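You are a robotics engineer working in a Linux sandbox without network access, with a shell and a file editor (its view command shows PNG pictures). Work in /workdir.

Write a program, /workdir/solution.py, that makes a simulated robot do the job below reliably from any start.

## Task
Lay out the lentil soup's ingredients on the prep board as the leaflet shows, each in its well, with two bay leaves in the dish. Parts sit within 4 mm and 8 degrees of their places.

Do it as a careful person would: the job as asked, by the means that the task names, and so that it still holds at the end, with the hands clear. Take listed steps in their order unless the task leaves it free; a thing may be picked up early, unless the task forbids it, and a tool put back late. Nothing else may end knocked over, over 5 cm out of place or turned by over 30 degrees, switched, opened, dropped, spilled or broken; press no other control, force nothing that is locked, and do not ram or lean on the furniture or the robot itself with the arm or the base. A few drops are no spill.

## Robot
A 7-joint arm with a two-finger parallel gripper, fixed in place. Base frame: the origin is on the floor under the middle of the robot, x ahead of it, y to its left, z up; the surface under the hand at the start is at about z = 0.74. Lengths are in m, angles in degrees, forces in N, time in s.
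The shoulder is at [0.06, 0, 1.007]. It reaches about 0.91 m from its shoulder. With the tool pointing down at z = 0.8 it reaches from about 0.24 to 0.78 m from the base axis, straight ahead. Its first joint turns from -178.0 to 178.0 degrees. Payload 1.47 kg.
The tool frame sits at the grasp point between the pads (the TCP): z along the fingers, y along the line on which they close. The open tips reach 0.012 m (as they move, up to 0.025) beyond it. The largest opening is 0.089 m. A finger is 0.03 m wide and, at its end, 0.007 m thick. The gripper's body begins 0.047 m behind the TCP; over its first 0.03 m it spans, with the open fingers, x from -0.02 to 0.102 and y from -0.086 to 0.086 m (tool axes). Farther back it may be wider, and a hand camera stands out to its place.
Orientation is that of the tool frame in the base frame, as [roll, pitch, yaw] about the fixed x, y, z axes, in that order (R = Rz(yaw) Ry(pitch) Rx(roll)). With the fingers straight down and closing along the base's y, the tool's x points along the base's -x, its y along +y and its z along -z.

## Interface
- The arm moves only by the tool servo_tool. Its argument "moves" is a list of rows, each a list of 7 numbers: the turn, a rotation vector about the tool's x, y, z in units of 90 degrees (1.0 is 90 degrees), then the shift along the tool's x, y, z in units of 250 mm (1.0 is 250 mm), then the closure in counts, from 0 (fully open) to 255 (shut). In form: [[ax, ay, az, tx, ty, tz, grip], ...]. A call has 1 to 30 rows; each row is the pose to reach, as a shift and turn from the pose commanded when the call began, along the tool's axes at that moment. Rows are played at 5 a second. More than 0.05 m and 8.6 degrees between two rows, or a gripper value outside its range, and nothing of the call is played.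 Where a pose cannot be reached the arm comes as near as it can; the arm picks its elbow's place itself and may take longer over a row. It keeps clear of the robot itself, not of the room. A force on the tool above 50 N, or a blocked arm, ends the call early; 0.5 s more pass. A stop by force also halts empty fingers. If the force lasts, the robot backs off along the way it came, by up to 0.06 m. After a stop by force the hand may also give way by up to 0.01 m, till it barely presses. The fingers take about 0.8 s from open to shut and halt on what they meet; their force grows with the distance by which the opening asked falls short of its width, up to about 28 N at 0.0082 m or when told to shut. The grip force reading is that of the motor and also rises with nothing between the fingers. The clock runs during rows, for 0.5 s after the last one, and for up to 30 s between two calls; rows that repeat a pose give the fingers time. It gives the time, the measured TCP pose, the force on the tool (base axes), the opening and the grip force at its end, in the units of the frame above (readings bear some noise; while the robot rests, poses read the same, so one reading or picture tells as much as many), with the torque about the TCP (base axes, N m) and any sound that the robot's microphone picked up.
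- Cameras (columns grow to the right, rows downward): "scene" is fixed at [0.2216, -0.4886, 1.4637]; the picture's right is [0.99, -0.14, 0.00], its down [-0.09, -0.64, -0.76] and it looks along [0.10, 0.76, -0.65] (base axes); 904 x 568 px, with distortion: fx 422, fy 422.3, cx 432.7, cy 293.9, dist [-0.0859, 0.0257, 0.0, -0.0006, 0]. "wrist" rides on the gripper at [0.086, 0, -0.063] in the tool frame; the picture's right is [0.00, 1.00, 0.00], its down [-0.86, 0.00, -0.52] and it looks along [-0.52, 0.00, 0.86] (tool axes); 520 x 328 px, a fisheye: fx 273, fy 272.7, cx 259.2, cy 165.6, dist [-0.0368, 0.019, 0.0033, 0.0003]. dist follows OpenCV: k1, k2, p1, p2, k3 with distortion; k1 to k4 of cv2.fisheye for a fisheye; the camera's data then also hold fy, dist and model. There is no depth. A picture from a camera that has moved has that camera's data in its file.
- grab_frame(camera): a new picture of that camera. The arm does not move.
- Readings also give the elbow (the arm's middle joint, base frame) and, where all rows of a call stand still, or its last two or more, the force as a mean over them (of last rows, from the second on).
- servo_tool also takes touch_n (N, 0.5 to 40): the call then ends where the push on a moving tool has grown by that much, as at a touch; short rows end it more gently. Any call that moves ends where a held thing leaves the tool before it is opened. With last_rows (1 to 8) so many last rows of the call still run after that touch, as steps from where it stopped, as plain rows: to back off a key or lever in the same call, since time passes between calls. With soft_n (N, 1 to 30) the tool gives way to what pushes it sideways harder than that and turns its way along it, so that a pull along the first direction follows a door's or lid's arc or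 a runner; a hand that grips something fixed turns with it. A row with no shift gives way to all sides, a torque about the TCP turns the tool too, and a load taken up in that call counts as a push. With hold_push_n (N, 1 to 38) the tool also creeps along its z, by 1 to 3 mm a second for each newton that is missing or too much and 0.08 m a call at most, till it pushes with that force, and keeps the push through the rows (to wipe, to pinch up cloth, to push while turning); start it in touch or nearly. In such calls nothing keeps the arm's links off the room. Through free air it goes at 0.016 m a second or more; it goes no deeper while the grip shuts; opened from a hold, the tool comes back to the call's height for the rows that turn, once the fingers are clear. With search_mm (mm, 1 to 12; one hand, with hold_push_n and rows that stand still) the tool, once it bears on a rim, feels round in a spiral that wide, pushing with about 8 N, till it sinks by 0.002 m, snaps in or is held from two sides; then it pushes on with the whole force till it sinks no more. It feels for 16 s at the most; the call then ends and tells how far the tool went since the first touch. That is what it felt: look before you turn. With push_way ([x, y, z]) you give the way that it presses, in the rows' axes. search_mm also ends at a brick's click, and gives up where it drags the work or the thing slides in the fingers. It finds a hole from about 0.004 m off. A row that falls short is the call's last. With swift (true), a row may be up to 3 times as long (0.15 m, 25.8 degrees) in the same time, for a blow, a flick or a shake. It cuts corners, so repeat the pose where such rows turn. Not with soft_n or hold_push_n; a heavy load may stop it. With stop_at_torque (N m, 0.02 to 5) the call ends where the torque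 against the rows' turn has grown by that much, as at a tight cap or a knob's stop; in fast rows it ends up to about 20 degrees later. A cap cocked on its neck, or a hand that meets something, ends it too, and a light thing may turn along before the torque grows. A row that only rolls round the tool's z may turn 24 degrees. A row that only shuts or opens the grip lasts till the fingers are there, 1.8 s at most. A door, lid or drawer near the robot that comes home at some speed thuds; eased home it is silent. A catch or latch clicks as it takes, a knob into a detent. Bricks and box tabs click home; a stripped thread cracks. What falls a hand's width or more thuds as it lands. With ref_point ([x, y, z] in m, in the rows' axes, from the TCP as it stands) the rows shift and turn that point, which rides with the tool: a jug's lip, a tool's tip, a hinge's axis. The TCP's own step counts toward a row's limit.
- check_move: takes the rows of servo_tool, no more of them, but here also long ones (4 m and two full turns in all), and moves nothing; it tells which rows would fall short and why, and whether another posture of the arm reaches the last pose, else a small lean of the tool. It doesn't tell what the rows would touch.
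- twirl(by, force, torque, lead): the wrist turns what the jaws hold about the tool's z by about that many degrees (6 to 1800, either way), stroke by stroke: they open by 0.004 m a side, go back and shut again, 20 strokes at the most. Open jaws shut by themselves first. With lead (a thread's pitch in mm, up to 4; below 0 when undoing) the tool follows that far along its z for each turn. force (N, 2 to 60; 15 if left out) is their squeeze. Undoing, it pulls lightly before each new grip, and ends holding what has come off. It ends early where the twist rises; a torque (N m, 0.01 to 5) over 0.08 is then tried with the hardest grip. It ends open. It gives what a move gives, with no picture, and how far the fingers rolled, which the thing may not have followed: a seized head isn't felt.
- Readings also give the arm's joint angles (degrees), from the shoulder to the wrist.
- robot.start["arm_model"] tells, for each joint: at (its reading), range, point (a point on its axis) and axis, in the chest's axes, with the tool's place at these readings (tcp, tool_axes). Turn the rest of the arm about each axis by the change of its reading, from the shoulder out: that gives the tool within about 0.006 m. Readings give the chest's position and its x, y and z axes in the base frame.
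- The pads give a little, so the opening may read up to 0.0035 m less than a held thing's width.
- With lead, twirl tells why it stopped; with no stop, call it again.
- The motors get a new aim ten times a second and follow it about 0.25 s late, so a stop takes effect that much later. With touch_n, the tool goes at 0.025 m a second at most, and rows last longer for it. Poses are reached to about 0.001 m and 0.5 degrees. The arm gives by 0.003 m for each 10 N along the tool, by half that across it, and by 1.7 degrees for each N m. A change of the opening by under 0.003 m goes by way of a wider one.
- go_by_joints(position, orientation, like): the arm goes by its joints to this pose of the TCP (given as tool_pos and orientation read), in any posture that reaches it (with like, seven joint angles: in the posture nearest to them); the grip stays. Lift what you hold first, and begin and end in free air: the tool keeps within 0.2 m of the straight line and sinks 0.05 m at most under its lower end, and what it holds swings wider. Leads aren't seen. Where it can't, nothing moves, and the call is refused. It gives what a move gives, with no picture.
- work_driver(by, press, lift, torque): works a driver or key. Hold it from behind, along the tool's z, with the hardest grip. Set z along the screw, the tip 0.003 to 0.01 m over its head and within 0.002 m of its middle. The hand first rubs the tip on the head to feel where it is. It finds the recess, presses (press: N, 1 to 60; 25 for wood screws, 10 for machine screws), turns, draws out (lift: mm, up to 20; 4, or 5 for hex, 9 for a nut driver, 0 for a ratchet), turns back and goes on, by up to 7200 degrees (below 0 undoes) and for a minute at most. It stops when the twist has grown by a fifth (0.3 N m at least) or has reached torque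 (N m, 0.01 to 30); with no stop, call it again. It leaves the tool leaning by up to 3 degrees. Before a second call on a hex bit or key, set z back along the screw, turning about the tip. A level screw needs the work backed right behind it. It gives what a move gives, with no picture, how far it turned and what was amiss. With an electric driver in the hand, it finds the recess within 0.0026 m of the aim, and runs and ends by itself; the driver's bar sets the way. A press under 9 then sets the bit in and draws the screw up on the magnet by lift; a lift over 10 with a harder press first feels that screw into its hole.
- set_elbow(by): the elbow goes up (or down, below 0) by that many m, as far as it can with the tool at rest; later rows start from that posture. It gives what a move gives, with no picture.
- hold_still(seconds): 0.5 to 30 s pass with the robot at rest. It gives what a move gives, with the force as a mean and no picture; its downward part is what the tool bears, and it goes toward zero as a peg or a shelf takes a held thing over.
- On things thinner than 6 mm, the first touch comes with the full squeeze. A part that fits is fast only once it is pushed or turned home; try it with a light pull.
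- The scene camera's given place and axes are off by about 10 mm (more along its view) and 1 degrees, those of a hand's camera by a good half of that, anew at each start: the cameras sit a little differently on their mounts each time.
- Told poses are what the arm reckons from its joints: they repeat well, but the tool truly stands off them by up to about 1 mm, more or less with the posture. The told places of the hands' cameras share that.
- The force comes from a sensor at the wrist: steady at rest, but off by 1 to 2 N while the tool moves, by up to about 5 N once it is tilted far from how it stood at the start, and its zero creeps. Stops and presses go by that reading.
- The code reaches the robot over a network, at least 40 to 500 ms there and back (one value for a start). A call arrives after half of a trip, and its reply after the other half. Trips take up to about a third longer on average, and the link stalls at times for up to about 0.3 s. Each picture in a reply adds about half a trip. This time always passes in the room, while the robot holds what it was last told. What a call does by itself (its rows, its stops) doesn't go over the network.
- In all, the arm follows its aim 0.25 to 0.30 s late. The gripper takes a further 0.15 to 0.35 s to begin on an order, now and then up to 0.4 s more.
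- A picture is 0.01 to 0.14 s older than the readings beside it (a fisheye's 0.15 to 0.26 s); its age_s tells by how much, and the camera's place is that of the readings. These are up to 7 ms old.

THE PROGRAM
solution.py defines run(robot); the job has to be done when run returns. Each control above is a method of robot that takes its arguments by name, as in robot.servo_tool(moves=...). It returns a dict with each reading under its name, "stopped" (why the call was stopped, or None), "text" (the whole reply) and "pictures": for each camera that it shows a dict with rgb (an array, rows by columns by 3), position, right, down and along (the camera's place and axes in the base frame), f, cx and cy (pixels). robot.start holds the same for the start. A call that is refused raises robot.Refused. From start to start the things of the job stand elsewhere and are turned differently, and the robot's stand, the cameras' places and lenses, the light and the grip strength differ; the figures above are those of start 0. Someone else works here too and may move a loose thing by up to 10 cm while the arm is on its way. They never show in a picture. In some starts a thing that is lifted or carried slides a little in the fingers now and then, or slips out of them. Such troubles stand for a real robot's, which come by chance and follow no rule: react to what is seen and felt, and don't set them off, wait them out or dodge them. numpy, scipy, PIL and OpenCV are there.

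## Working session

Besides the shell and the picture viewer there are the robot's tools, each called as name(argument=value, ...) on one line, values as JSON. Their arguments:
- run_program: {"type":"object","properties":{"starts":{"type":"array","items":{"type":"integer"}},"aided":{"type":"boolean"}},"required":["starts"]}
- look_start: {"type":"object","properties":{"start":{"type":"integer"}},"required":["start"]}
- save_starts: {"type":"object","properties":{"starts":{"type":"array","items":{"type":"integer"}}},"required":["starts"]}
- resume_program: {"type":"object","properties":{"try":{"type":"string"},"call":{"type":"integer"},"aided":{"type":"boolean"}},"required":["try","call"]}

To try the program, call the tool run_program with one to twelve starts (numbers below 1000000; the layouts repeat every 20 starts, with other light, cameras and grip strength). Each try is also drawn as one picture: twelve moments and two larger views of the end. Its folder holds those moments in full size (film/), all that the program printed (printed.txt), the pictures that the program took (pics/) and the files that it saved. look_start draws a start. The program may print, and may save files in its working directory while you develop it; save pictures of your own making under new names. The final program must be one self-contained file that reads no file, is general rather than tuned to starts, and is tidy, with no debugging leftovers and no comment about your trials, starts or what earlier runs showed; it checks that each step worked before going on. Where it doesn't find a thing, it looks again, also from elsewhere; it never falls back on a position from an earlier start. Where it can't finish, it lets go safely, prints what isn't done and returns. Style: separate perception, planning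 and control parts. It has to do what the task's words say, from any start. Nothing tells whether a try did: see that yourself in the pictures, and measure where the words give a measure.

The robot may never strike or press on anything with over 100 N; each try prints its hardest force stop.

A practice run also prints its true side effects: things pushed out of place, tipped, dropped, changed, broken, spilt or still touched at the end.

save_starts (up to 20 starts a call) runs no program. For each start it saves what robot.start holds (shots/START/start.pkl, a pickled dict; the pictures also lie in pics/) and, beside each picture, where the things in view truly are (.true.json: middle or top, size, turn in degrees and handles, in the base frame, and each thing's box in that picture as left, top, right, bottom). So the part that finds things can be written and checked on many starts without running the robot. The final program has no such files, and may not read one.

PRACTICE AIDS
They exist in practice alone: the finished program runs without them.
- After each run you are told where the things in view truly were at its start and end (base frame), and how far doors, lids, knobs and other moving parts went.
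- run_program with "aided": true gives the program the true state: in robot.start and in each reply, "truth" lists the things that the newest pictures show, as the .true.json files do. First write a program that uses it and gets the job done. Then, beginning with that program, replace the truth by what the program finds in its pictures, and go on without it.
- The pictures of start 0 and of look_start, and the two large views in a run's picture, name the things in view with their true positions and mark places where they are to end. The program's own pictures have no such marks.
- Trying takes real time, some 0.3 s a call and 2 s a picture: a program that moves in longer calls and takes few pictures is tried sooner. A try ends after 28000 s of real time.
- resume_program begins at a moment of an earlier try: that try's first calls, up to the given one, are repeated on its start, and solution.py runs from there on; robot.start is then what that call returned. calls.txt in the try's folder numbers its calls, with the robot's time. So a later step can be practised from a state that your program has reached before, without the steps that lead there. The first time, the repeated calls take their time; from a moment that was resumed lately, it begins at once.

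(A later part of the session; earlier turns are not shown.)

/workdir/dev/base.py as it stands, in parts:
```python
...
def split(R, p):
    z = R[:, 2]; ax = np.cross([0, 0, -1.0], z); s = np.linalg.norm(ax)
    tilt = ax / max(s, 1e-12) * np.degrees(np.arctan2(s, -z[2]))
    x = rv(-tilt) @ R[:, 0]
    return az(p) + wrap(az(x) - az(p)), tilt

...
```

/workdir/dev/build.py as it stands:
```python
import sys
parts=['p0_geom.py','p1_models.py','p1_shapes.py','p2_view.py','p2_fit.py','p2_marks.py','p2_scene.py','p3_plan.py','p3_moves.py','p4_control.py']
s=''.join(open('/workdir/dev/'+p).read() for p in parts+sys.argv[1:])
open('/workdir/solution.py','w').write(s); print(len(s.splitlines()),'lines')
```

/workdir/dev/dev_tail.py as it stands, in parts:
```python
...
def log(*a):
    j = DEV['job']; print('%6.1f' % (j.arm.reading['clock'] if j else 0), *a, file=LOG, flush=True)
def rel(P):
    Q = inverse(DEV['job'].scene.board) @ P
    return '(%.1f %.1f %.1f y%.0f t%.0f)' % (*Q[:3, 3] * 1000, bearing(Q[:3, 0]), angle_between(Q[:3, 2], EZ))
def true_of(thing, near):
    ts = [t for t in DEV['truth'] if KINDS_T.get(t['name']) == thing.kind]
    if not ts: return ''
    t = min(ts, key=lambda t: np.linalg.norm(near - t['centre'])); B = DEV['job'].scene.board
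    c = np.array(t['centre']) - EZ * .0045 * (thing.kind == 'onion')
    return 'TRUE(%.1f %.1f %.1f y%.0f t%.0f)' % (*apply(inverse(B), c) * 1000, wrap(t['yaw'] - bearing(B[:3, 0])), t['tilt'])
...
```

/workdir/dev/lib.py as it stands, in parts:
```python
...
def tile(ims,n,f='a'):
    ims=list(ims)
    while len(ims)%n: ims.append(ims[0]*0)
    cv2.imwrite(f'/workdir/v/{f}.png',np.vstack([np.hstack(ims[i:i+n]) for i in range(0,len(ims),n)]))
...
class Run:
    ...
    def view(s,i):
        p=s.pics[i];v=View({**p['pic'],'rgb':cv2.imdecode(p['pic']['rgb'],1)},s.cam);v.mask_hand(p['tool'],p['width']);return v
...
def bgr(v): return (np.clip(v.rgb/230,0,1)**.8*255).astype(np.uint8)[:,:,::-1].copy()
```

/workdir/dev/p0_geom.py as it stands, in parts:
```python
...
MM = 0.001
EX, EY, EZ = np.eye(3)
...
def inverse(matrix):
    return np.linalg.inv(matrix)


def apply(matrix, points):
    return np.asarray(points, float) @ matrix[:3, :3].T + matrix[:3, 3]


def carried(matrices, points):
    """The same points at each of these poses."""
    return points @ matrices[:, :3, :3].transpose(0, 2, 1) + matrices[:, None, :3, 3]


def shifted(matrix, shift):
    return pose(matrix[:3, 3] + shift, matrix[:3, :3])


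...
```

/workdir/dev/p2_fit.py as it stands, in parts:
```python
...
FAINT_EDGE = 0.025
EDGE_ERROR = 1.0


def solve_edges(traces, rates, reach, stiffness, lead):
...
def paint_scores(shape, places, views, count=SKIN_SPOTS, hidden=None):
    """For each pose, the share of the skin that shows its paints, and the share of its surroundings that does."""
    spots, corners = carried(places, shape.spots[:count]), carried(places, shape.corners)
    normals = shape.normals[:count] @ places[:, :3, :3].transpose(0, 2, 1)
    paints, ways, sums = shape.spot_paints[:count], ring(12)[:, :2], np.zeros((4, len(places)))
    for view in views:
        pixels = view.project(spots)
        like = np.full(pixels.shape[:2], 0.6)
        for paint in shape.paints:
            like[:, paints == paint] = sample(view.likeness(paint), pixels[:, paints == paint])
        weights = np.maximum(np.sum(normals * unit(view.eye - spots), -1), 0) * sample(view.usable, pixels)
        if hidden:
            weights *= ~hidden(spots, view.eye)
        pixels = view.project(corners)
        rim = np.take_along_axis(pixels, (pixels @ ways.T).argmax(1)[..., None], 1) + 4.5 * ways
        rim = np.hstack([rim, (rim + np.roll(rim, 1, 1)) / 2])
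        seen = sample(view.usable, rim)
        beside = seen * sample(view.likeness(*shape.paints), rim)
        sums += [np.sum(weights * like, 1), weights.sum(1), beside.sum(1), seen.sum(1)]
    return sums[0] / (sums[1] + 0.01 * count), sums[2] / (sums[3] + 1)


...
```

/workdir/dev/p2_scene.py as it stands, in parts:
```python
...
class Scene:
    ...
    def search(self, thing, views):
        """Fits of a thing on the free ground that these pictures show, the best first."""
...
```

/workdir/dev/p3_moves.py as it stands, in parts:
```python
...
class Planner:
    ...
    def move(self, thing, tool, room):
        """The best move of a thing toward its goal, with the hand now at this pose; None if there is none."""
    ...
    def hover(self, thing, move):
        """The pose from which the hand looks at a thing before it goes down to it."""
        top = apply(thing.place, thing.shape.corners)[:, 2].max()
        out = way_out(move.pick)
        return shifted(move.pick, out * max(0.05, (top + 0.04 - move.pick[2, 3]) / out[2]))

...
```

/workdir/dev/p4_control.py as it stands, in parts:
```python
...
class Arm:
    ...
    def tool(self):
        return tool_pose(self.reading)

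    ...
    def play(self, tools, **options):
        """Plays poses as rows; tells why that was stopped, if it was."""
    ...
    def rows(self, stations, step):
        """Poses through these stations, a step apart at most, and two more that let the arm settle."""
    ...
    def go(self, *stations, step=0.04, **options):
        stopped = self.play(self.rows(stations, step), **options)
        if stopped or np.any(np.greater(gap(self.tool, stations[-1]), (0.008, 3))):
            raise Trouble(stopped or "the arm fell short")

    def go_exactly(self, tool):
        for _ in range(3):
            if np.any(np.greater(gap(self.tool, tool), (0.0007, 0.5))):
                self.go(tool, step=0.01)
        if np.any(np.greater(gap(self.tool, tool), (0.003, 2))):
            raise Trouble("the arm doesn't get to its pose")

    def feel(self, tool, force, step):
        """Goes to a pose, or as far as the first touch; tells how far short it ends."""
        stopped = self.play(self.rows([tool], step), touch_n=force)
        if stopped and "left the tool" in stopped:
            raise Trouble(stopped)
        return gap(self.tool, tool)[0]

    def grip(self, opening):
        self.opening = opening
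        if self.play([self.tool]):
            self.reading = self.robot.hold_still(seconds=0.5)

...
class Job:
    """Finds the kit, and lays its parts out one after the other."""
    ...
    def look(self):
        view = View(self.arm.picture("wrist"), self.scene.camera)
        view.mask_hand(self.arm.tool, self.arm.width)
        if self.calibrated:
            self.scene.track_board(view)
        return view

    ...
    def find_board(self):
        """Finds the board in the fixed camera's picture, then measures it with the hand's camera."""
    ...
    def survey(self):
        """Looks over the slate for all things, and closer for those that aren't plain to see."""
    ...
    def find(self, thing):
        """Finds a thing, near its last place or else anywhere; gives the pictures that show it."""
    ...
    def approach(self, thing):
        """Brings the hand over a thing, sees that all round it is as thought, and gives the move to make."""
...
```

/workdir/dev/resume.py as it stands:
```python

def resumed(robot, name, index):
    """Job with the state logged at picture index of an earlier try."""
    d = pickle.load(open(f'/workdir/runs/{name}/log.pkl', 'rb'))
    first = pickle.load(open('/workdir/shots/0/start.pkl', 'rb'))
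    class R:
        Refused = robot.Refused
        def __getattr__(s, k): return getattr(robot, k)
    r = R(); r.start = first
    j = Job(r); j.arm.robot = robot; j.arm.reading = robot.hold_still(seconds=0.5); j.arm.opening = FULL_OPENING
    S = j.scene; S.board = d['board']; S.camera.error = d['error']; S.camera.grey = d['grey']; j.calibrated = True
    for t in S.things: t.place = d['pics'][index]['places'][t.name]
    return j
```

```bash
cd /workdir && python3 - <<'EOF'
import glob,re
for d in sorted(glob.glob('runs/019_*')+glob.glob('runs/017_*')):
    L=open(d+'/log.txt').read().splitlines();out=[]
    for i,l in enumerate(L):
        if re.search(r'grip 0.0 -> [0-3]\.',l) and 'feel' in ''.join(L[i-2:i]) and 'y-0 t45' in ''.join(L[i-4:i]).replace('y0 t45','y-0 t45'):
            p=[x for x in L[i-5:i] if 'plan lean' in x][-1];f=[x for x in L[i-2:i] if 'feel' in x][-1].split()
            out.append('%s lean %s sp %s feel %s w%s -> %s dt %.1f'%(l.split()[0],p.split()[3],p.split()[9],f[3],f[-1],l.split()[4],float(l.split()[0])-float(f[0])))
    print(d[5:],' | '.join(out))
EOF
```

```text
017_start0 136.3 lean 0/45 sp 0.065 feel 0.4 w0.0316 -> 2.0 dt 1.6 | 423.1 lean 8/45 sp 0.052 feel 0.5 w0.0319 -> 2.0 dt 1.9
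017_start1 133.3 lean 0/45 sp 0.065 feel 0.3 w0.0323 -> 2.0 dt 1.6 | 378.9 lean 0/45 sp 0.032 feel 0.2 w0.0323 -> 2.0 dt 1.9
017_start10 156.2 lean 0/45 sp 0.054 feel 0.4 w0.0325 -> 2.1 dt 1.8 | 216.2 lean 8/45 sp 0.040 feel 0.5 w0.0318 -> 2.1 dt 1.6
017_start11 116.2 lean 0/45 sp 0.066 feel 0.7 w0.0316 -> 2.0 dt 1.7 | 170.9 lean 8/45 sp 0.052 feel 0.8 w0.0316 -> 2.0 dt 3.0
017_start2 146.5 lean 0/45 sp 0.050 feel 0.8 w0.0321 -> 2.0 dt 5.7 | 202.3 lean 8/45 sp 0.036 feel 0.6 w0.0323 -> 2.0 dt 1.5
017_start3 131.3 lean 0/45 sp 0.065 feel 1.1 w0.0326 -> 1.9 dt 5.1 | 187.4 lean 0/45 sp 0.031 feel 1.3 w0.0326 -> 1.9 dt 2.6
017_start4 123.1 lean 1/45 sp 0.065 feel 0.5 w0.0319 -> 1.7 dt 1.6 | 177.1 lean 1/45 sp 0.065 feel 0.3 w0.0319 -> 1.7 dt 1.7 | 232.9 lean 8/45 sp 0.050 feel 0.6 w0.0319 -> 1.7 dt 1.6
017_start5 129.1 lean 0/45 sp 0.061 feel 0.5 w0.0324 -> 2.2 dt 1.7 | 186.7 lean 0/45 sp 0.027 feel 0.2 w0.0324 -> 2.2 dt 1.7
017_start6 150.3 lean 0/45 sp 0.067 feel 0.6 w0.0318 -> 1.9 dt 1.5 | 201.7 lean 0/45 sp 0.033 feel 0.4 w0.0326 -> 1.9 dt 1.7
017_start7 117.2 lean 0/45 sp 0.055 feel 0.8 w0.0324 -> 2.0 dt 2.6 | 171.8 lean 8/45 sp 0.041 feel 0.3 w0.0316 -> 2.0 dt 1.7
017_start8 117.3 lean 0/45 sp 0.065 feel 0.2 w0.0319 -> 2.0 dt 1.6 | 183.0 lean 8/45 sp 0.053 feel 0.4 w0.0316 -> 2.0 dt 1.8
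017_start9 145.0 lean 0/45 sp 0.066 feel 0.4 w0.0316 -> 2.0 dt 1.7 | 227.3 lean 8/45 sp 0.053 feel 0.5 w0.032 -> 2.0 dt 2.1 | 373.3 lean 8/45 sp 0.053 feel 0.3 w0.0324 -> 2.0 dt 1.8
019_start40 734.0 lean 0/45 sp 0.065 feel 0.9 w0.0317 -> 2.0 dt 4.2 | 789.5 lean 8/45 sp 0.052 feel 0.3 w0.032 -> 2.0 dt 1.7
019_start41 649.9 lean 0/45 sp 0.065 feel 0.7 w0.0316 -> 2.0 dt 1.8 | 709.6 lean 8/45 sp 0.051 feel 0.5 w0.0316 -> 0.0 dt 1.9
019_start42 624.7 lean 0/45 sp 0.052 feel 0.4 w0.0319 -> 1.9 dt 1.2 | 703.1 lean 8/45 sp 0.038 feel 1.2 w0.0315 -> 1.9 dt 2.8
019_start43 732.5 lean 0/45 sp 0.065 feel 0.9 w0.032 -> 2.0 dt 3.1 | 808.9 lean 8/45 sp 0.052 feel 0.6 w0.0316 -> 2.0 dt 1.6
019_start44 630.3 lean 0/45 sp 0.066 feel 0.5 w0.0316 -> 2.0 dt 1.7 | 689.0 lean 8/45 sp 0.052 feel 0.7 w0.0323 -> 2.0 dt 4.2
019_start45 679.6 lean 0/45 sp 0.064 feel 0.3 w0.0327 -> 1.9 dt 1.7 | 737.7 lean 8/45 sp 0.049 feel 0.7 w0.0319 -> 1.9 dt 4.6
019_start46 651.1 lean 0/45 sp 0.065 feel 0.5 w0.0323 -> 1.9 dt 1.5 | 707.9 lean 8/45 sp 0.051 feel 0.7 w0.0317 -> 0.0 dt 2.9
019_start47 600.6 lean 0/45 sp 0.055 feel 1.0 w0.0318 -> 2.1 dt 5.1 | 651.0 lean 8/45 sp 0.043 feel 0.4 w0.0325 -> 2.1 dt 1.4
019_start48 
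019_start49 
019_start50 619.7 lean 1/45 sp 0.052 feel 0.7 w0.0324 -> 2.0 dt 2.8 | 673.6 lean 8/45 sp 0.039 feel 0.7 w0.032 -> 2.0 dt 1.4
019_start51 656.1 lean 0/45 sp 0.066 feel 0.5 w0.0315 -> 2.1 dt 1.6 | 710.5 lean 8/45 sp 0.053 feel 0.6 w0.0315 -> 0.0 dt 1.6
```

```bash
cd /workdir/dev && cat > t26.py <<'EOF'
from lib import *
ims=[]
for n in ['019_start41','019_start46','019_start44']:
    r=Run(n);i=[k for k,p in enumerate(r.pics) if p['cur']=='second leaf' and p['tag']=='approach'][0]
    ims+= [bgr(r.view(i)),bgr(r.view(i+1))]
    print(n,i,r.pics[i]['joints'])
tile(ims,2,'stuck')
EOF
python3 t26.py
```

```text
019_start41 72 [-17.7, 46.3, 4.8, 66.3, 4.1, 63.5, -61.3]
019_start46 72 [-25.5, 47.7, 17.7, 65.8, -6.4, 64.0, -55.3]
019_start44 72 [-19.4, 46.3, 8.0, 66.4, 0.8, 63.8, -59.3]
```

View /workdir/v/stuck.png

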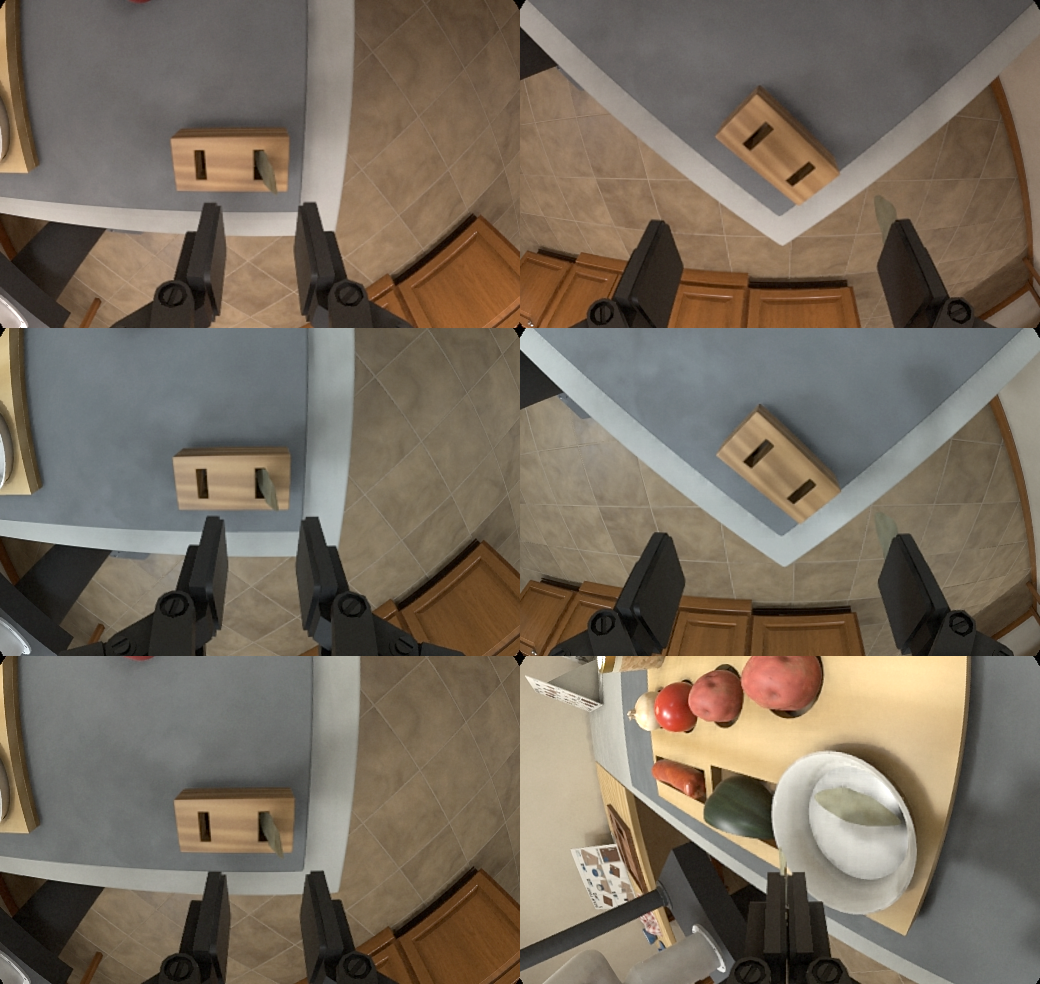

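```bash
cd /workdir/dev && cat > sub.py <<'EOF'
def sub(f,a,b):
    s=open('/workdir/dev/'+f).read(); assert s.count(a)==1,(f,a,s.count(a)); open('/workdir/dev/'+f,'w').write(s.replace(a,b))
EOF
python3 - <<'EOF'
from sub import sub
sub('p2_fit.py','''    spots, corners = carried(places, shape.spots[:count]), carried(places, shape.corners)
''','''    if len(places) > BATCH:
        return np.hstack([paint_scores(shape, places[first:first + BATCH], views, count, hidden)
                          for first in range(0, len(places), BATCH)])
    spots, corners = carried(places, shape.spots[:count]), carried(places, shape.corners)
''')
sub('p2_fit.py','''EDGE_ERROR = 1.0
''','''EDGE_ERROR = 1.0
BATCH = 250
''')
EOF
python3 t27.py | tail -20 | awk '{printf "%s | ", $0} END {print ""}'
cat > x5.py <<'EOF'

import os
START = int(os.getcwd().split('start')[-1]) if 'start' in os.getcwd() else -1
def experiment(robot):
    j = Job(robot); a = j.arm; S = j.scene; DEV['cap'] = 700
    j.find_board(); j.survey(); th = {t.name: t for t in S.things}
    rng = np.random.default_rng(START)
    th['dish'].place = S.board @ th['dish'].goal
    t = th['second leaf']; DEV['cur'] = t.name
    j.find(t); move = j.approach(t); hover = j.planner.hover(t, move)
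    side = np.sign(move.pick[:3, 1] @ S.board[:3, 0]) * move.pick[:3, 1]
    for depth in rng.permutation([12, 14, 16, 17, 18, 19, 20, 21, 22, 24, 26, 28, 14, 24, 26]):
        pick = shifted(move.pick, -EZ * (depth - 18) * MM)
        before = true_of(t, t.middle)
        a.go_exactly(shifted(move.pick, EZ * .03)); a.feel(pick, 6, 0.005); a.go_exactly(pick); a.grip(0.0); w = a.width
        a.grip(0.032)
        if w > 0.001: a.play(a.rows([shifted(move.pick, side * 0.021)], 0.003))
        a.play(a.rows([shifted(a.tool, EZ * .03)], 0.008)); a.go(hover); j.look()
        log('PINCH depth', depth, 'width %.1f' % (w * 1000), before, true_of(t, t.middle))
        x = min([x for x in DEV['truth'] if x['name'] == 'fresh bay leaf'], key=lambda x: np.linalg.norm(t.middle - x['centre']))
        if w < 0.001 or np.linalg.norm(t.middle - x['centre']) > 0.012: break
EOF
python3 build.py dev_tail.py x5.py
```

```text
paprika peak RSS 442 now 177 traced peak 319 | rack peak RSS 442 now 178 traced peak 118 | jar peak RSS 1096 now 188 traced peak 970 | coriander peak RSS 1096 now 187 traced peak 327 | cumin peak RSS 1096 now 190 traced peak 329 | oregano peak RSS 1096 now 190 traced peak 330 | tomato peak RSS 1096 now 193 traced peak 129 | onion peak RSS 1096 now 194 traced peak 130 | first potato peak RSS 1096 now 196 traced peak 132 | second potato peak RSS 1096 now 196 traced peak 132 | squash peak RSS 1096 now 198 traced peak 135 | sausage peak RSS 1096 now 201 traced peak 137 | dish peak RSS 1096 now 203 traced peak 138 | move jar peak RSS 1096 now 209 traced peak 90 | move oregano peak RSS 1096 now 209 traced peak 90 | move first potato peak RSS 1096 now 209 traced peak 87 | move sausage peak RSS 1096 now 209 traced peak 83 | viewpoint peak RSS 1096 now 209 traced peak 87 | examine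 peak RSS 1096 now 233 traced peak 148 | examine peak RSS 1096 now 223 traced peak 147 | 
1867 lines
```

run_program(starts=[41,46,51,43,44,42,47,49], aided=true)

```text
start 41: the program ran to its end; ended at 146 s after 59 calls; force stops 0; side effects: prep leaf is still touched; picture: runs/020_start41/film.png
truly, at the start (base frame, m): prep board middle [0.528, 0.222, 0.762], turned -45.0 degrees; sausage link middle [0.199, 0.452, 0.766], turned 41.0 degrees; squash quarter middle [0.415, 0.491, 0.772], turned -37.0 degrees; baby potato middle [0.219, 0.374, 0.772], turned 25.0 degrees; baby potato middle [0.293, 0.334, 0.772], turned 60.0 degrees; pearl onion middle [0.323, 0.568, 0.778], turned -25.0 degrees; salad tomato middle [0.323, 0.434, 0.774], turned -45.0 degrees; lentil jar middle [0.786, 0.119, 0.795], turned -45.0 degrees; oregano tin middle [0.829, -0.036, 0.771], turned -45.0 degrees; cumin tin middle [0.712, 0.059, 0.771], turned -45.0 degrees; coriander tin middle [0.853, 0.059, 0.771], turned -45.0 degrees; herb dish middle [0.643, -0.034, 0.766], turned -45.0 degrees; fresh bay leaf middle [0.708, -0.121, 0.787], turned -50.0 degrees; fresh bay leaf middle [0.736, -0.15, 0.787], turned -50.0 degrees; slate board middle [0.528, 0.222, 0.759], turned -45.0 degrees; recipe leaflet middle [0.72, 0.458, 0.873], turned -44.0 degrees
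truly, at the end (base frame, m): prep board middle [0.528, 0.222, 0.762], turned -45.0 degrees; lentil jar middle [0.786, 0.119, 0.795], turned -45.0 degrees; oregano tin middle [0.829, -0.036, 0.771], turned -45.0 degrees; cumin tin middle [0.712, 0.059, 0.771], turned -45.0 degrees; coriander tin middle [0.853, 0.059, 0.771], turned -45.0 degrees; herb dish middle [0.643, -0.034, 0.766], turned -45.0 degrees; fresh bay leaf middle [0.707, -0.122, 0.787], turned -56.0 degrees; fresh bay leaf middle [0.749, -0.163, 0.838], turned -150.0 degrees; paprika tin middle [0.772, 0.013, 0.771], turned -45.0 degrees; slate board middle [0.528, 0.222, 0.759], turned -45.0 degrees

start 46: the program ran to its end; ended at 303 s after 157 calls; force stops 0; side effects: none; picture: runs/020_start46/film.png
truly, at the start (base frame, m): prep board middle [0.528, 0.222, 0.762], turned -45.0 degrees; sausage link middle [0.199, 0.452, 0.766], turned 41.0 degrees; squash quarter middle [0.415, 0.491, 0.772], turned -37.0 degrees; baby potato middle [0.219, 0.374, 0.772], turned 25.0 degrees; baby potato middle [0.293, 0.334, 0.772], turned 60.0 degrees; pearl onion middle [0.323, 0.568, 0.778], turned -25.0 degrees; salad tomato middle [0.323, 0.434, 0.774], turned -45.0 degrees; lentil jar middle [0.786, 0.119, 0.795], turned -45.0 degrees; oregano tin middle [0.829, -0.036, 0.771], turned -45.0 degrees; cumin tin middle [0.712, 0.059, 0.771], turned -45.0 degrees; coriander tin middle [0.853, 0.059, 0.771], turned -45.0 degrees; herb dish middle [0.643, -0.034, 0.766], turned -45.0 degrees; fresh bay leaf middle [0.708, -0.121, 0.787], turned -50.0 degrees; fresh bay leaf middle [0.736, -0.15, 0.787], turned -50.0 degrees; slate board middle [0.528, 0.222, 0.759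], turned -45.0 degrees
truly, at the end (base frame, m): prep board middle [0.528, 0.222, 0.762], turned -45.0 degrees; baby potato middle [0.219, 0.374, 0.772], turned 25.0 degrees; lentil jar middle [0.786, 0.119, 0.795], turned -45.0 degrees; oregano tin middle [0.829, -0.036, 0.771], turned -45.0 degrees; cumin tin middle [0.712, 0.059, 0.771], turned -45.0 degrees; coriander tin middle [0.853, 0.059, 0.771], turned -45.0 degrees; herb dish middle [0.643, -0.034, 0.766], turned -45.0 degrees; fresh bay leaf middle [0.707, -0.122, 0.787], turned -55.0 degrees; fresh bay leaf middle [0.734, -0.151, 0.785], turned -108.0 degrees; paprika tin middle [0.772, 0.013, 0.771], turned -45.0 degrees; slate board middle [0.528, 0.222, 0.759], turned -45.0 degrees

start 51: the program ran to its end; ended at 93 s after 29 calls; force stops 0; side effects: prep leaf is still touched; picture: runs/020_start51/film.png
truly, at the start (base frame, m): prep board middle [0.528, 0.222, 0.762], turned -45.0 degrees; sausage link middle [0.199, 0.452, 0.766], turned 41.0 degrees; squash quarter middle [0.415, 0.491, 0.772], turned -37.0 degrees; baby potato middle [0.219, 0.374, 0.772], turned 25.0 degrees; baby potato middle [0.293, 0.334, 0.772], turned 60.0 degrees; pearl onion middle [0.323, 0.568, 0.778], turned -25.0 degrees; salad tomato middle [0.323, 0.434, 0.774], turned -45.0 degrees; lentil jar middle [0.786, 0.119, 0.795], turned -45.0 degrees; oregano tin middle [0.829, -0.036, 0.771], turned -45.0 degrees; cumin tin middle [0.712, 0.059, 0.771], turned -45.0 degrees; coriander tin middle [0.853, 0.059, 0.771], turned -45.0 degrees; herb dish middle [0.643, -0.034, 0.766], turned -45.0 degrees; fresh bay leaf middle [0.708, -0.121, 0.787], turned -50.0 degrees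; fresh bay leaf middle [0.736, -0.15, 0.787], turned -50.0 degrees; slate board middle [0.528, 0.222, 0.759], turned -45.0 degrees
truly, at the end (base frame, m): prep board middle [0.528, 0.222, 0.762], turned -45.0 degrees; sausage link middle [0.199, 0.452, 0.766], turned 41.0 degrees; squash quarter middle [0.415, 0.491, 0.772], turned -37.0 degrees; baby potato middle [0.219, 0.374, 0.772], turned 25.0 degrees; baby potato middle [0.293, 0.334, 0.772], turned 60.0 degrees; pearl onion middle [0.323, 0.568, 0.778], turned -25.0 degrees; salad tomato middle [0.323, 0.434, 0.774], turned -45.0 degrees; lentil jar middle [0.786, 0.119, 0.795], turned -45.0 degrees; oregano tin middle [0.829, -0.036, 0.771], turned -45.0 degrees; cumin tin middle [0.712, 0.059, 0.771], turned -45.0 degrees; coriander tin middle [0.853, 0.059, 0.771], turned -45.0 degrees; herb dish middle [0.643, -0.034, 0.766], turned -45.0 degrees; fresh bay leaf middle [0.707, -0.122, 0.787], turned -55.0 degrees; fresh bay leaf middle [0.747, -0.161, 0.834], turned -87.0 degrees; paprika tin middle [0.772, 0.013, 0.771], turned -45.0 degrees; slate board middle [0.528, 0.222, 0.759], turned -45.0 degrees

start 43: the program ran to its end; ended at 321 s after 155 calls; force stops 0; side effects: none; picture: runs/020_start43/film.png
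truly, at the start (base frame, m): prep board middle [0.528, 0.222, 0.762], turned -45.0 degrees; sausage link middle [0.199, 0.452, 0.766], turned 41.0 degrees; squash quarter middle [0.415, 0.491, 0.772], turned -37.0 degrees; baby potato middle [0.219, 0.374, 0.772], turned 25.0 degrees; baby potato middle [0.293, 0.334, 0.772], turned 60.0 degrees; pearl onion middle [0.323, 0.568, 0.778], turned -25.0 degrees; salad tomato middle [0.323, 0.434, 0.774], turned -45.0 degrees; lentil jar middle [0.786, 0.119, 0.795], turned -45.0 degrees; oregano tin middle [0.829, -0.036, 0.771], turned -45.0 degrees; cumin tin middle [0.712, 0.059, 0.771], turned -45.0 degrees; coriander tin middle [0.853, 0.059, 0.771], turned -45.0 degrees; herb dish middle [0.643, -0.034, 0.766], turned -45.0 degrees; fresh bay leaf middle [0.708, -0.121, 0.787], turned -50.0 degrees; fresh bay leaf middle [0.736, -0.15, 0.787], turned -50.0 degrees
truly, at the end (base frame, m): prep board middle [0.528, 0.222, 0.762], turned -45.0 degrees; sausage link middle [0.199, 0.452, 0.766], turned 41.0 degrees; squash quarter middle [0.415, 0.491, 0.772], turned -37.0 degrees; baby potato middle [0.219, 0.374, 0.772], turned 25.0 degrees; baby potato middle [0.293, 0.334, 0.772], turned 60.0 degrees; pearl onion middle [0.323, 0.568, 0.778], turned -25.0 degrees; salad tomato middle [0.323, 0.434, 0.774], turned -45.0 degrees; lentil jar middle [0.786, 0.119, 0.795], turned -45.0 degrees; oregano tin middle [0.829, -0.036, 0.771], turned -45.0 degrees; cumin tin middle [0.712, 0.059, 0.771], turned -45.0 degrees; coriander tin middle [0.853, 0.059, 0.771], turned -45.0 degrees; herb dish middle [0.643, -0.034, 0.766], turned -45.0 degrees; fresh bay leaf middle [0.707, -0.122, 0.787], turned -55.0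 degrees; fresh bay leaf middle [0.734, -0.151, 0.785], turned -108.0 degrees; paprika tin middle [0.772, 0.013, 0.771], turned -45.0 degrees; slate board middle [0.528, 0.222, 0.759], turned -45.0 degrees

start 44: the program ran to its end; ended at 320 s after 176 calls; force stops 0; side effects: none; picture: runs/020_start44/film.png
truly, at the start (base frame, m): prep board middle [0.528, 0.222, 0.762], turned -45.0 degrees; sausage link middle [0.199, 0.452, 0.766], turned 41.0 degrees; squash quarter middle [0.415, 0.491, 0.772], turned -37.0 degrees; baby potato middle [0.219, 0.374, 0.772], turned 25.0 degrees; baby potato middle [0.293, 0.334, 0.772], turned 60.0 degrees; pearl onion middle [0.323, 0.568, 0.778], turned -25.0 degrees; salad tomato middle [0.323, 0.434, 0.774], turned -45.0 degrees; lentil jar middle [0.786, 0.119, 0.795], turned -45.0 degrees; oregano tin middle [0.829, -0.036, 0.771], turned -45.0 degrees; cumin tin middle [0.712, 0.059, 0.771], turned -45.0 degrees; coriander tin middle [0.853, 0.059, 0.771], turned -45.0 degrees; herb dish middle [0.643, -0.034, 0.766], turned -45.0 degrees; fresh bay leaf middle [0.708, -0.121, 0.787], turned -50.0 degrees; fresh bay leaf middle [0.736, -0.15, 0.787], turned -50.0 degrees; slate board middle [0.528, 0.222, 0.759], turned -45.0 degrees
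truly, at the end (base frame, m): prep board middle [0.528, 0.222, 0.762], turned -45.0 degrees; baby potato middle [0.219, 0.374, 0.772], turned 25.0 degrees; lentil jar middle [0.786, 0.119, 0.795], turned -45.0 degrees; oregano tin middle [0.829, -0.036, 0.771], turned -45.0 degrees; cumin tin middle [0.712, 0.059, 0.771], turned -45.0 degrees; coriander tin middle [0.853, 0.059, 0.771], turned -45.0 degrees; herb dish middle [0.643, -0.034, 0.766], turned -45.0 degrees; fresh bay leaf middle [0.708, -0.121, 0.787], turned -44.0 degrees; fresh bay leaf middle [0.737, -0.146, 0.785], turned 23.0 degrees; paprika tin middle [0.772, 0.013, 0.771], turned -45.0 degrees; slate board middle [0.528, 0.222, 0.759], turned -45.0 degrees

start 42: the program ran to its end; ended at 306 s after 165 calls; force stops 0; side effects: none; picture: runs/020_start42/film.png
truly, at the start (base frame, m): prep board middle [0.539, 0.221, 0.762], turned -44.0 degrees; sausage link middle [0.207, 0.446, 0.766], turned 42.0 degrees; squash quarter middle [0.422, 0.488, 0.772], turned -36.0 degrees; baby potato middle [0.227, 0.368, 0.772], turned 26.0 degrees; baby potato middle [0.302, 0.329, 0.772], turned 61.0 degrees; pearl onion middle [0.329, 0.564, 0.778], turned -24.0 degrees; salad tomato middle [0.331, 0.43, 0.774], turned -44.0 degrees; lentil jar middle [0.799, 0.122, 0.795], turned -44.0 degrees; oregano tin middle [0.843, -0.033, 0.771], turned -44.0 degrees; cumin tin middle [0.725, 0.061, 0.771], turned -44.0 degrees; coriander tin middle [0.867, 0.063, 0.771], turned -44.0 degrees; herb dish middle [0.657, -0.034, 0.766], turned -44.0 degrees; fresh bay leaf middle [0.724, -0.12, 0.787], turned -49.0 degrees; fresh bay leaf middle [0.752, -0.148, 0.787], turned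 -49.0 degrees; slate board middle [0.539, 0.221, 0.759], turned -44.0 degrees; paprika tin middle [0.786, 0.015, 0.771], turned -44.0 degrees
truly, at the end (base frame, m): prep board middle [0.539, 0.221, 0.762], turned -44.0 degrees; sausage link middle [0.207, 0.446, 0.766], turned 42.0 degrees; squash quarter middle [0.422, 0.488, 0.772], turned -36.0 degrees; baby potato middle [0.227, 0.368, 0.772], turned 26.0 degrees; baby potato middle [0.302, 0.329, 0.772], turned 61.0 degrees; pearl onion middle [0.329, 0.564, 0.778], turned -24.0 degrees; salad tomato middle [0.331, 0.43, 0.774], turned -44.0 degrees; lentil jar middle [0.799, 0.122, 0.795], turned -44.0 degrees; oregano tin middle [0.843, -0.033, 0.771], turned -44.0 degrees; cumin tin middle [0.725, 0.061, 0.771], turned -44.0 degrees; coriander tin middle [0.867, 0.063, 0.771], turned -44.0 degrees; herb dish middle [0.657, -0.034, 0.766], turned -44.0 degrees; fresh bay leaf middle [0.723, -0.12, 0.787], turned -68.0 degrees; fresh bay leaf middle [0.75, -0.149, 0.785], turned -107.0 degrees; paprika tin middle [0.786, 0.015, 0.771], turned -44.0 degrees; slate board middle [0.539, 0.221, 0.759], turned -44.0 degrees

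start 47: the program ran to its end; ended at 94 s after 32 calls; force stops 0; side effects: prep leaf is still touched; picture: runs/020_start47/film.png
truly, at the start (base frame, m): prep board middle [0.536, 0.229, 0.762], turned -45.0 degrees; sausage link middle [0.206, 0.456, 0.766], turned 41.0 degrees; squash quarter middle [0.421, 0.496, 0.772], turned -37.0 degrees; baby potato middle [0.226, 0.378, 0.772], turned 25.0 degrees; baby potato middle [0.3, 0.339, 0.772], turned 60.0 degrees; pearl onion middle [0.328, 0.573, 0.778], turned -25.0 degrees; salad tomato middle [0.33, 0.439, 0.774], turned -45.0 degrees; lentil jar middle [0.795, 0.128, 0.795], turned -45.0 degrees; oregano tin middle [0.839, -0.027, 0.771], turned -45.0 degrees; cumin tin middle [0.722, 0.067, 0.771], turned -45.0 degrees; coriander tin middle [0.863, 0.069, 0.771], turned -45.0 degrees; herb dish middle [0.653, -0.026, 0.766], turned -45.0 degrees; fresh bay leaf middle [0.719, -0.113, 0.787], turned -50.0 degrees; fresh bay leaf middle [0.748, -0.141, 0.787], turned -49.0 degrees; slate board middle [0.536, 0.229, 0.759], turned -45.0 degrees
truly, at the end (base frame, m): prep board middle [0.536, 0.229, 0.762], turned -45.0 degrees; sausage link middle [0.206, 0.456, 0.766], turned 41.0 degrees; squash quarter middle [0.421, 0.496, 0.772], turned -37.0 degrees; baby potato middle [0.226, 0.378, 0.772], turned 25.0 degrees; baby potato middle [0.3, 0.339, 0.772], turned 60.0 degrees; pearl onion middle [0.328, 0.573, 0.778], turned -25.0 degrees; salad tomato middle [0.33, 0.439, 0.774], turned -45.0 degrees; lentil jar middle [0.795, 0.128, 0.795], turned -45.0 degrees; oregano tin middle [0.839, -0.027, 0.771], turned -45.0 degrees; cumin tin middle [0.722, 0.067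, 0.771], turned -45.0 degrees; coriander tin middle [0.863, 0.069, 0.771], turned -45.0 degrees; herb dish middle [0.653, -0.026, 0.766], turned -45.0 degrees; fresh bay leaf middle [0.719, -0.113, 0.787], turned -54.0 degrees; fresh bay leaf middle [0.76, -0.156, 0.841], turned -157.0 degrees; paprika tin middle [0.782, 0.022, 0.771], turned -45.0 degrees; slate board middle [0.536, 0.229, 0.759], turned -45.0 degrees

start 49: the program ran to its end; ended at 102 s after 37 calls; force stops 0; side effects: prep leaf is still touched; picture: runs/020_start49/film.png
truly, at the start (base frame, m): prep board middle [0.528, 0.222, 0.762], turned -45.0 degrees; sausage link middle [0.199, 0.452, 0.766], turned 41.0 degrees; squash quarter middle [0.415, 0.491, 0.772], turned -37.0 degrees; baby potato middle [0.219, 0.374, 0.772], turned 25.0 degrees; baby potato middle [0.293, 0.334, 0.772], turned 60.0 degrees; pearl onion middle [0.323, 0.568, 0.778], turned -25.0 degrees; salad tomato middle [0.323, 0.434, 0.774], turned -45.0 degrees; lentil jar middle [0.786, 0.119, 0.795], turned -45.0 degrees; oregano tin middle [0.829, -0.036, 0.771], turned -45.0 degrees; cumin tin middle [0.712, 0.059, 0.771], turned -45.0 degrees; coriander tin middle [0.853, 0.059, 0.771], turned -45.0 degrees; herb dish middle [0.643, -0.034, 0.766], turned -45.0 degrees; fresh bay leaf middle [0.708, -0.121, 0.787], turned -50.0 degrees; fresh bay leaf middle [0.736, -0.15, 0.787], turned -50.0 degrees
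truly, at the end (base frame, m): prep board middle [0.528, 0.222, 0.762], turned -45.0 degrees; sausage link middle [0.199, 0.452, 0.766], turned 41.0 degrees; squash quarter middle [0.415, 0.491, 0.772], turned -37.0 degrees; baby potato middle [0.219, 0.374, 0.772], turned 25.0 degrees; baby potato middle [0.293, 0.334, 0.772], turned 60.0 degrees; salad tomato middle [0.323, 0.434, 0.774], turned -45.0 degrees; lentil jar middle [0.786, 0.119, 0.795], turned -45.0 degrees; oregano tin middle [0.829, -0.036, 0.771], turned -45.0 degrees; cumin tin middle [0.712, 0.059, 0.771], turned -45.0 degrees; coriander tin middle [0.853, 0.059, 0.771], turned -45.0 degrees; herb dish middle [0.643, -0.034, 0.766], turned -45.0 degrees; fresh bay leaf middle [0.709, -0.121, 0.786], turned -43.0 degrees; fresh bay leaf middle [0.736, -0.15, 0.787], turned -57.0 degrees; paprika tin middle [0.772, 0.013, 0.771], turned -45.0 degrees; slate board middle [0.528, 0.222, 0.759], turned -45.0 degrees
005); a.go_exactly(pick); a.grip(0.0); w = a.width
                                                                        ~~~~~~~~~~~~^^^^^^
  File "solution.py", line 1765, in g
    try: r = f(self, *a, **k)
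             ~^^^^^^^^^^^^^^^
  File "solution.py", line 1408, in go_exactly
    self.go(tool, step=0.01)
    ~~~~~~~^^^^^^^^^^^^^^^^^
  File "solution.py", line 1839, in _go
    try: return _go0(self, *stations, **k)
                ~~~~^^^^^^^^^^^^^^^^^^^^^^
  File "solution.py", line 1403, in go
    raise Trouble(stopped or "the arm fell short")
<run_path>.Trouble: the arm fell short
```

```bash
cd /workdir; for s in 41 46 51 43 44 42 47 49; do echo S$s; grep "PINCH" runs/020_start$s/log.txt | sed 's/.*depth //; s/width //; s/TRUE//g' | awk '{printf "d%s w%s [%s %s %s %s %s] | ", $1,$2,$3,$4,$5,$6,$7} END {print ""}' | cut -c1-420; grep "TROUBLE\|SHORT" runs/020_start$s/log.txt | cut -c1-250; done
```

```text
S41
d24 w2.4 [(409.3 -117.8 15.3 y-5 t78)] | d22 w2.0 [(409.3 -117.8 15.3 y-11 t77)] | d24 w2.0 [(409.3 -117.8 15.3 y-14 t77)] | d19 w0.0 [(408.6 -118.5 15.3 y-18 t77)] | 
S46
d14 w1.6 [(410.0 -114.1 14.4 y-5 t78)] | d20 w1.9 [(410.0 -114.1 14.4 y-8 t77)] | d26 w2.6 [(410.0 -114.1 14.4 y-13 t77)] | d16 w1.6 [(410.0 -114.1 14.4 y-14 t77)] | d12 w1.6 [(410.0 -114.1 14.4 y-15 t77)] | d24 w1.9 [(409.3 -114.8 14.4 y-17 t77)] | d18 w1.9 [(409.3 -114.8 14.4 y-20 t77)] | d14 w1.6 [(409.3 -114.8 14.4 y-23 t77)] | d22 w1.9 [(409.3 -114.8 14.4 y-26 t77)] | d19 w1.9 [(409.3 -114.8 14.4 y-30 t77)] | d2
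S51
d14 w0.0 [(408.8 -116.5 14.3 y-5 t78)] | 
S43
d16 w1.6 [(408.4 -117.3 14.3 y-5 t78)] | d22 w2.0 [(408.4 -117.3 14.3 y-13 t77)] | d24 w2.0 [(407.7 -118.0 14.3 y-17 t77)] | d21 w2.0 [(407.7 -118.0 14.3 y-23 t77)] | d26 w2.3 [(407.7 -118.0 14.3 y-26 t77)] | d14 w1.6 [(407.7 -118.0 14.3 y-34 t77)] | d14 w1.6 [(408.4 -118.7 14.3 y-41 t77)] | d26 w2.0 [(407.7 -119.4 12.3 y-63 t76)] | d19 w2.0 [(407.7 -119.4 12.3 y-63 t76)] | d28 w2.3 [(407.7 -119.4 12.3 y-63 t76)] | d
S44
d12 w1.5 [(409.4 -116.8 14.3 y-5 t78)] | d24 w2.0 [(409.4 -114.0 14.3 y40 t77)] | d26 w2.0 [(408.7 -113.3 12.3 y59 t77)] | d18 w1.5 [(407.3 -113.3 12.3 y70 t80)] | d24 w2.0 [(407.3 -113.3 12.3 y67 t79)] | d22 w2.0 [(407.3 -113.3 12.3 y68 t79)] | d17 w1.5 [(407.3 -113.3 12.3 y68 t80)] | d14 w1.3 [(407.3 -113.3 12.3 y66 t78)] | d16 w1.3 [(407.3 -113.3 12.3 y68 t81)] | d28 w2.4 [(407.3 -113.3 12.3 y69 t80)] | d19 w1.5 [
S42
d20 w1.9 [(410.6 -112.9 15.0 y-4 t78)] | d21 w1.9 [(410.6 -112.9 15.0 y-12 t77)] | d24 w1.9 [(410.6 -112.9 15.0 y-14 t77)] | d17 w1.9 [(410.6 -112.9 15.0 y-19 t77)] | d12 w1.5 [(410.6 -112.9 15.0 y-24 t77)] | d28 w2.3 [(410.6 -112.9 15.0 y-28 t77)] | d26 w2.3 [(410.6 -114.3 15.0 y-32 t77)] | d26 w2.3 [(410.6 -114.3 14.0 y-44 t77)] | d19 w1.9 [(409.8 -115.0 13.0 y-62 t77)] | d16 w1.5 [(409.8 -115.0 13.0 y-62 t76)] | d
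S47
d21 w0.0 [(410.0 -113.8 15.2 y-4 t78)] | 
S49
d19 w2.0 [(410.0 -117.0 14.5 y-5 t78)] | 
 102.1     SHORT [ 0.73  -0.149  0.821] [ 3. -7. 45.] gap [0.011 0.563] [-17.3, 49.1, 4.2, 68.3, 5.1, 58.9, -62.0] clock: 102.1 | tool_pos: [0.7317, -0.1489, 0.8317] | orientation: [-179.5, -8.5, 44.9] | wrist_force: [-2.5, 1.1, 13.2] | mean force: [
 102.1 TROUBLE in go_exactly the arm fell short
```

```bash
cd /workdir; tail -n 14 runs/020_start47/calls.txt | tr '\n' ';'; echo; tail -n 12 runs/020_start51/calls.txt | tr '\n' ';'; echo; grep -v "search\|END" runs/020_start47/log.txt | tail -8 | cut -c1-170;  grep -v "search\|END" runs/020_start51/log.txt | tail -5 | cut -c1-170
cd dev; cat > x6.py <<'EOF'

def experiment(robot):
    j = resumed(robot, TRY, -1); a = j.arm; S = j.scene; a.opening = 0.032; t = S.parts[-1]
    def state(tag):
        j.look(); x = min([x for x in DEV['truth'] if x['name'] == 'fresh bay leaf'], key=lambda x: np.linalg.norm(a.tool[:3, 3] - x['centre']))
        log(tag, 'w %.1f' % (a.width * 1000), a.reading['grip_force'], a.reading['wrist_force'], 'leaf in tool', np.round(apply(inverse(a.tool), x['centre']) * 1000, 1), 'yaw', x['yaw'], 'tilt', x['tilt'], rel(a.tool))
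    state('start')
    for w in STEPS:
        a.grip(w * MM); state(w)
    a.grip(0.032); state('open')
TRY, STEPS = '020_start47', (26, 22, 18, 14, 10, 6, 0)
EOF
python3 build.py dev_tail.py resume.py x6.py
```

```text
19 76.2 s servo_tool;20 76.2 s grab_frame;21 79.9 s servo_tool;22 80.0 s grab_frame;23 81.7 s servo_tool;24 84.1 s servo_tool;25 85.3 s servo_tool;26 86.5 s servo_tool;27 87.8 s servo_tool;28 89.0 s servo_tool;29 90.8 s servo_tool;30 92.6 s servo_tool;31 93.8 s servo_tool;32 93.9 s grab_frame;
18 74.2 s grab_frame;19 78.1 s servo_tool;20 78.4 s grab_frame;21 82.2 s servo_tool;22 82.4 s grab_frame;23 84.4 s servo_tool;24 86.7 s servo_tool;25 88.1 s servo_tool;26 89.7 s servo_tool;27 91.7 s servo_tool;28 93.0 s servo_tool;29 93.2 s grab_frame;
  76.2     NO PLAN
  76.2     plan lean 8/45 roll 56/37 tip 0.6 spare 0.044 target (123.0 -81.0 15.2 y-0 t45)
  79.9     NO PLAN
  79.9     plan lean 8/45 roll 56/37 tip 0.6 spare 0.044 target (123.0 -81.0 15.2 y-0 t45)
  84.1     feel short 0.7 F [0.4, 0.2, 0.1] w 0.0199
  89.0     grip 0.0 -> 0.0 21.8 N
  90.8     grip 32.0 -> 31.8 0.0 N
  93.8 PINCH depth 21 width 0.0 TRUE(410.0 -113.8 15.2 y-4 t78) TRUE(369.7 -114.2 15.2 y-9 t77)
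  82.2     plan lean 16/46 roll 57/34 tip 0.6 spare 0.071 target (123.0 -81.0 15.2 y-0 t45)
  86.7     feel short 0.3 F [0.3, 0.5, 0.5] w 0.0203
  88.1     grip 0.0 -> 0.0 20.8 N
  89.7     grip 32.0 -> 31.5 0.0 N
  93.0 PINCH depth 14 width 0.0 TRUE(408.8 -116.5 14.3 y-5 t78) TRUE(368.5 -117.1 14.3 y-10 t77)
1870 lines
```

```bash
cd /workdir; awk '$2>699 && $2<716' runs/019_start41/calls.txt | tr '\n' ';'; cd dev; sed -i "s/^TRY, STEPS = .*/TRY, STEPS = '019_start41', (26, 22, 18, 14, 10, 6, 0)/; s/resumed(robot, TRY, -1)/resumed(robot, TRY, 72)/" x6.py; python3 build.py dev_tail.py resume.py x6.py; awk '$1>700 && $1<712' ../runs/019_start41/log.txt | cut -c1-120
```

```text
272 701.1 s servo_tool;273 701.3 s grab_frame;274 703.0 s servo_tool;275 704.4 s servo_tool;276 707.7 s servo_tool;277 709.6 s servo_tool;278 712.2 s servo_tool;279 714.6 s servo_tool;1870 lines
 701.1     plan lean 8/45 roll 57/37 tip 0.6 spare 0.051 target (123.0 -81.0 15.2 y-0 t45)
 707.7     feel short 0.5 F [0.3, 0.1, -0.1] w 0.0316
 709.6     grip 0.0 -> 0.0 22.7 N
 709.6 TROUBLE in take the grip is wrong
```

resume_program(try="019_start41", call=276, aided=true)

```text
start 41: the program ran to its end; ended at 725 s after 18 calls; force stops 0; side effects: none; picture: runs/021_start41/film.png
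truly, at the start (base frame, m): prep board middle [0.528, 0.222, 0.762], turned -45.0 degrees; sausage link middle [0.199, 0.452, 0.766], turned 41.0 degrees; squash quarter middle [0.415, 0.491, 0.772], turned -37.0 degrees; baby potato middle [0.219, 0.374, 0.772], turned 25.0 degrees; baby potato middle [0.293, 0.334, 0.772], turned 60.0 degrees; pearl onion middle [0.323, 0.568, 0.778], turned -25.0 degrees; salad tomato middle [0.323, 0.434, 0.774], turned -45.0 degrees; lentil jar middle [0.786, 0.119, 0.795], turned -45.0 degrees; oregano tin middle [0.829, -0.036, 0.771], turned -45.0 degrees; cumin tin middle [0.712, 0.059, 0.771], turned -45.0 degrees; coriander tin middle [0.853, 0.059, 0.771], turned -45.0 degrees; herb dish middle [0.643, -0.034, 0.766], turned -45.0 degrees; fresh bay leaf middle [0.708, -0.121, 0.787], turned -50.0 degrees; fresh bay leaf middle [0.736, -0.15, 0.787], turned -50.0 degrees; slate board middle [0.528, 0.222, 0.759], turned -45.0 degrees; recipe leaflet middle [0.72, 0.458, 0.873], turned -44.0 degrees
truly, at the end (base frame, m): prep board middle [0.528, 0.222, 0.762], turned -45.0 degrees; squash quarter middle [0.489, 0.146, 0.78], turned -44.0 degrees; baby potato middle [0.539, 0.221, 0.78], turned -45.0 degrees; salad tomato middle [0.484, 0.266, 0.782], turned -45.0 degrees; herb dish middle [0.568, 0.082, 0.774], turned -44.0 degrees; fresh bay leaf middle [0.576, 0.091, 0.766], turned -43.0 degrees; fresh bay leaf middle [0.736, -0.15, 0.787], turned -55.0 degrees; paprika tin middle [0.772, 0.013, 0.771], turned -45.0 degrees; slate board middle [0.528, 0.222, 0.759], turned -45.0 degrees
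```

```bash
cd /workdir; grep -v "END\|grip " runs/021_start41/log.txt | cut -c1-200
```

```text
 709.0 start w 31.6 0.1 [0.4, 0.3, -0.1] leaf in tool [-3.   4.4 35.3] yaw -51.0 tilt 77 (405.2 -119.7 50.7 y90 t172)
 710.8 26 w 25.6 0.1 [0.4, 0.2, -0.1] leaf in tool [-3.   4.4 35.3] yaw -51.0 tilt 77 (405.2 -119.7 50.7 y90 t172)
 712.8 22 w 21.6 0.0 [0.3, 0.1, -0.1] leaf in tool [-3.   4.4 35.3] yaw -51.0 tilt 77 (405.2 -119.7 50.7 y90 t172)
 714.7 18 w 17.6 0.0 [0.2, 0.1, 0.0] leaf in tool [-2.3  3.7 35.4] yaw -51.0 tilt 78 (405.2 -119.6 50.7 y90 t172)
 716.7 14 w 14.0 0.1 [0.4, 0.1, 0.0] leaf in tool [-3.   3.  35.3] yaw -53.0 tilt 79 (405.2 -119.6 50.7 y90 t172)
 718.5 10 w 10.0 0.0 [0.3, 0.2, 0.1] leaf in tool [-2.8  1.5 34.3] yaw -55.0 tilt 81 (405.2 -119.7 50.7 y90 t172)
 720.7 6 w 6.4 0.0 [0.2, 0.2, -0.1] leaf in tool [-2.8  0.1 34.3] yaw -60.0 tilt 84 (405.2 -119.7 50.7 y90 t172)
 722.5 0 w 2.0 24.2 [0.3, 0.0, -0.2] leaf in tool [-3.5 -0.6 34.2] yaw -71.0 tilt 86 (405.2 -119.7 50.7 y90 t172)
 724.2 open w 32.0 0.1 [0.2, 0.2, -0.1] leaf in tool [-3.   4.4 35.3] yaw -55.0 tilt 77 (405.2 -119.6 50.7 y90 t172)
```

```bash
cd /workdir/dev; sed -i "s/^TRY, STEPS = .*/TRY, STEPS = '019_start41', (0, 32, 0, 32, 0)/" x6.py; python3 build.py dev_tail.py resume.py x6.py
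```

```text
1870 lines
```

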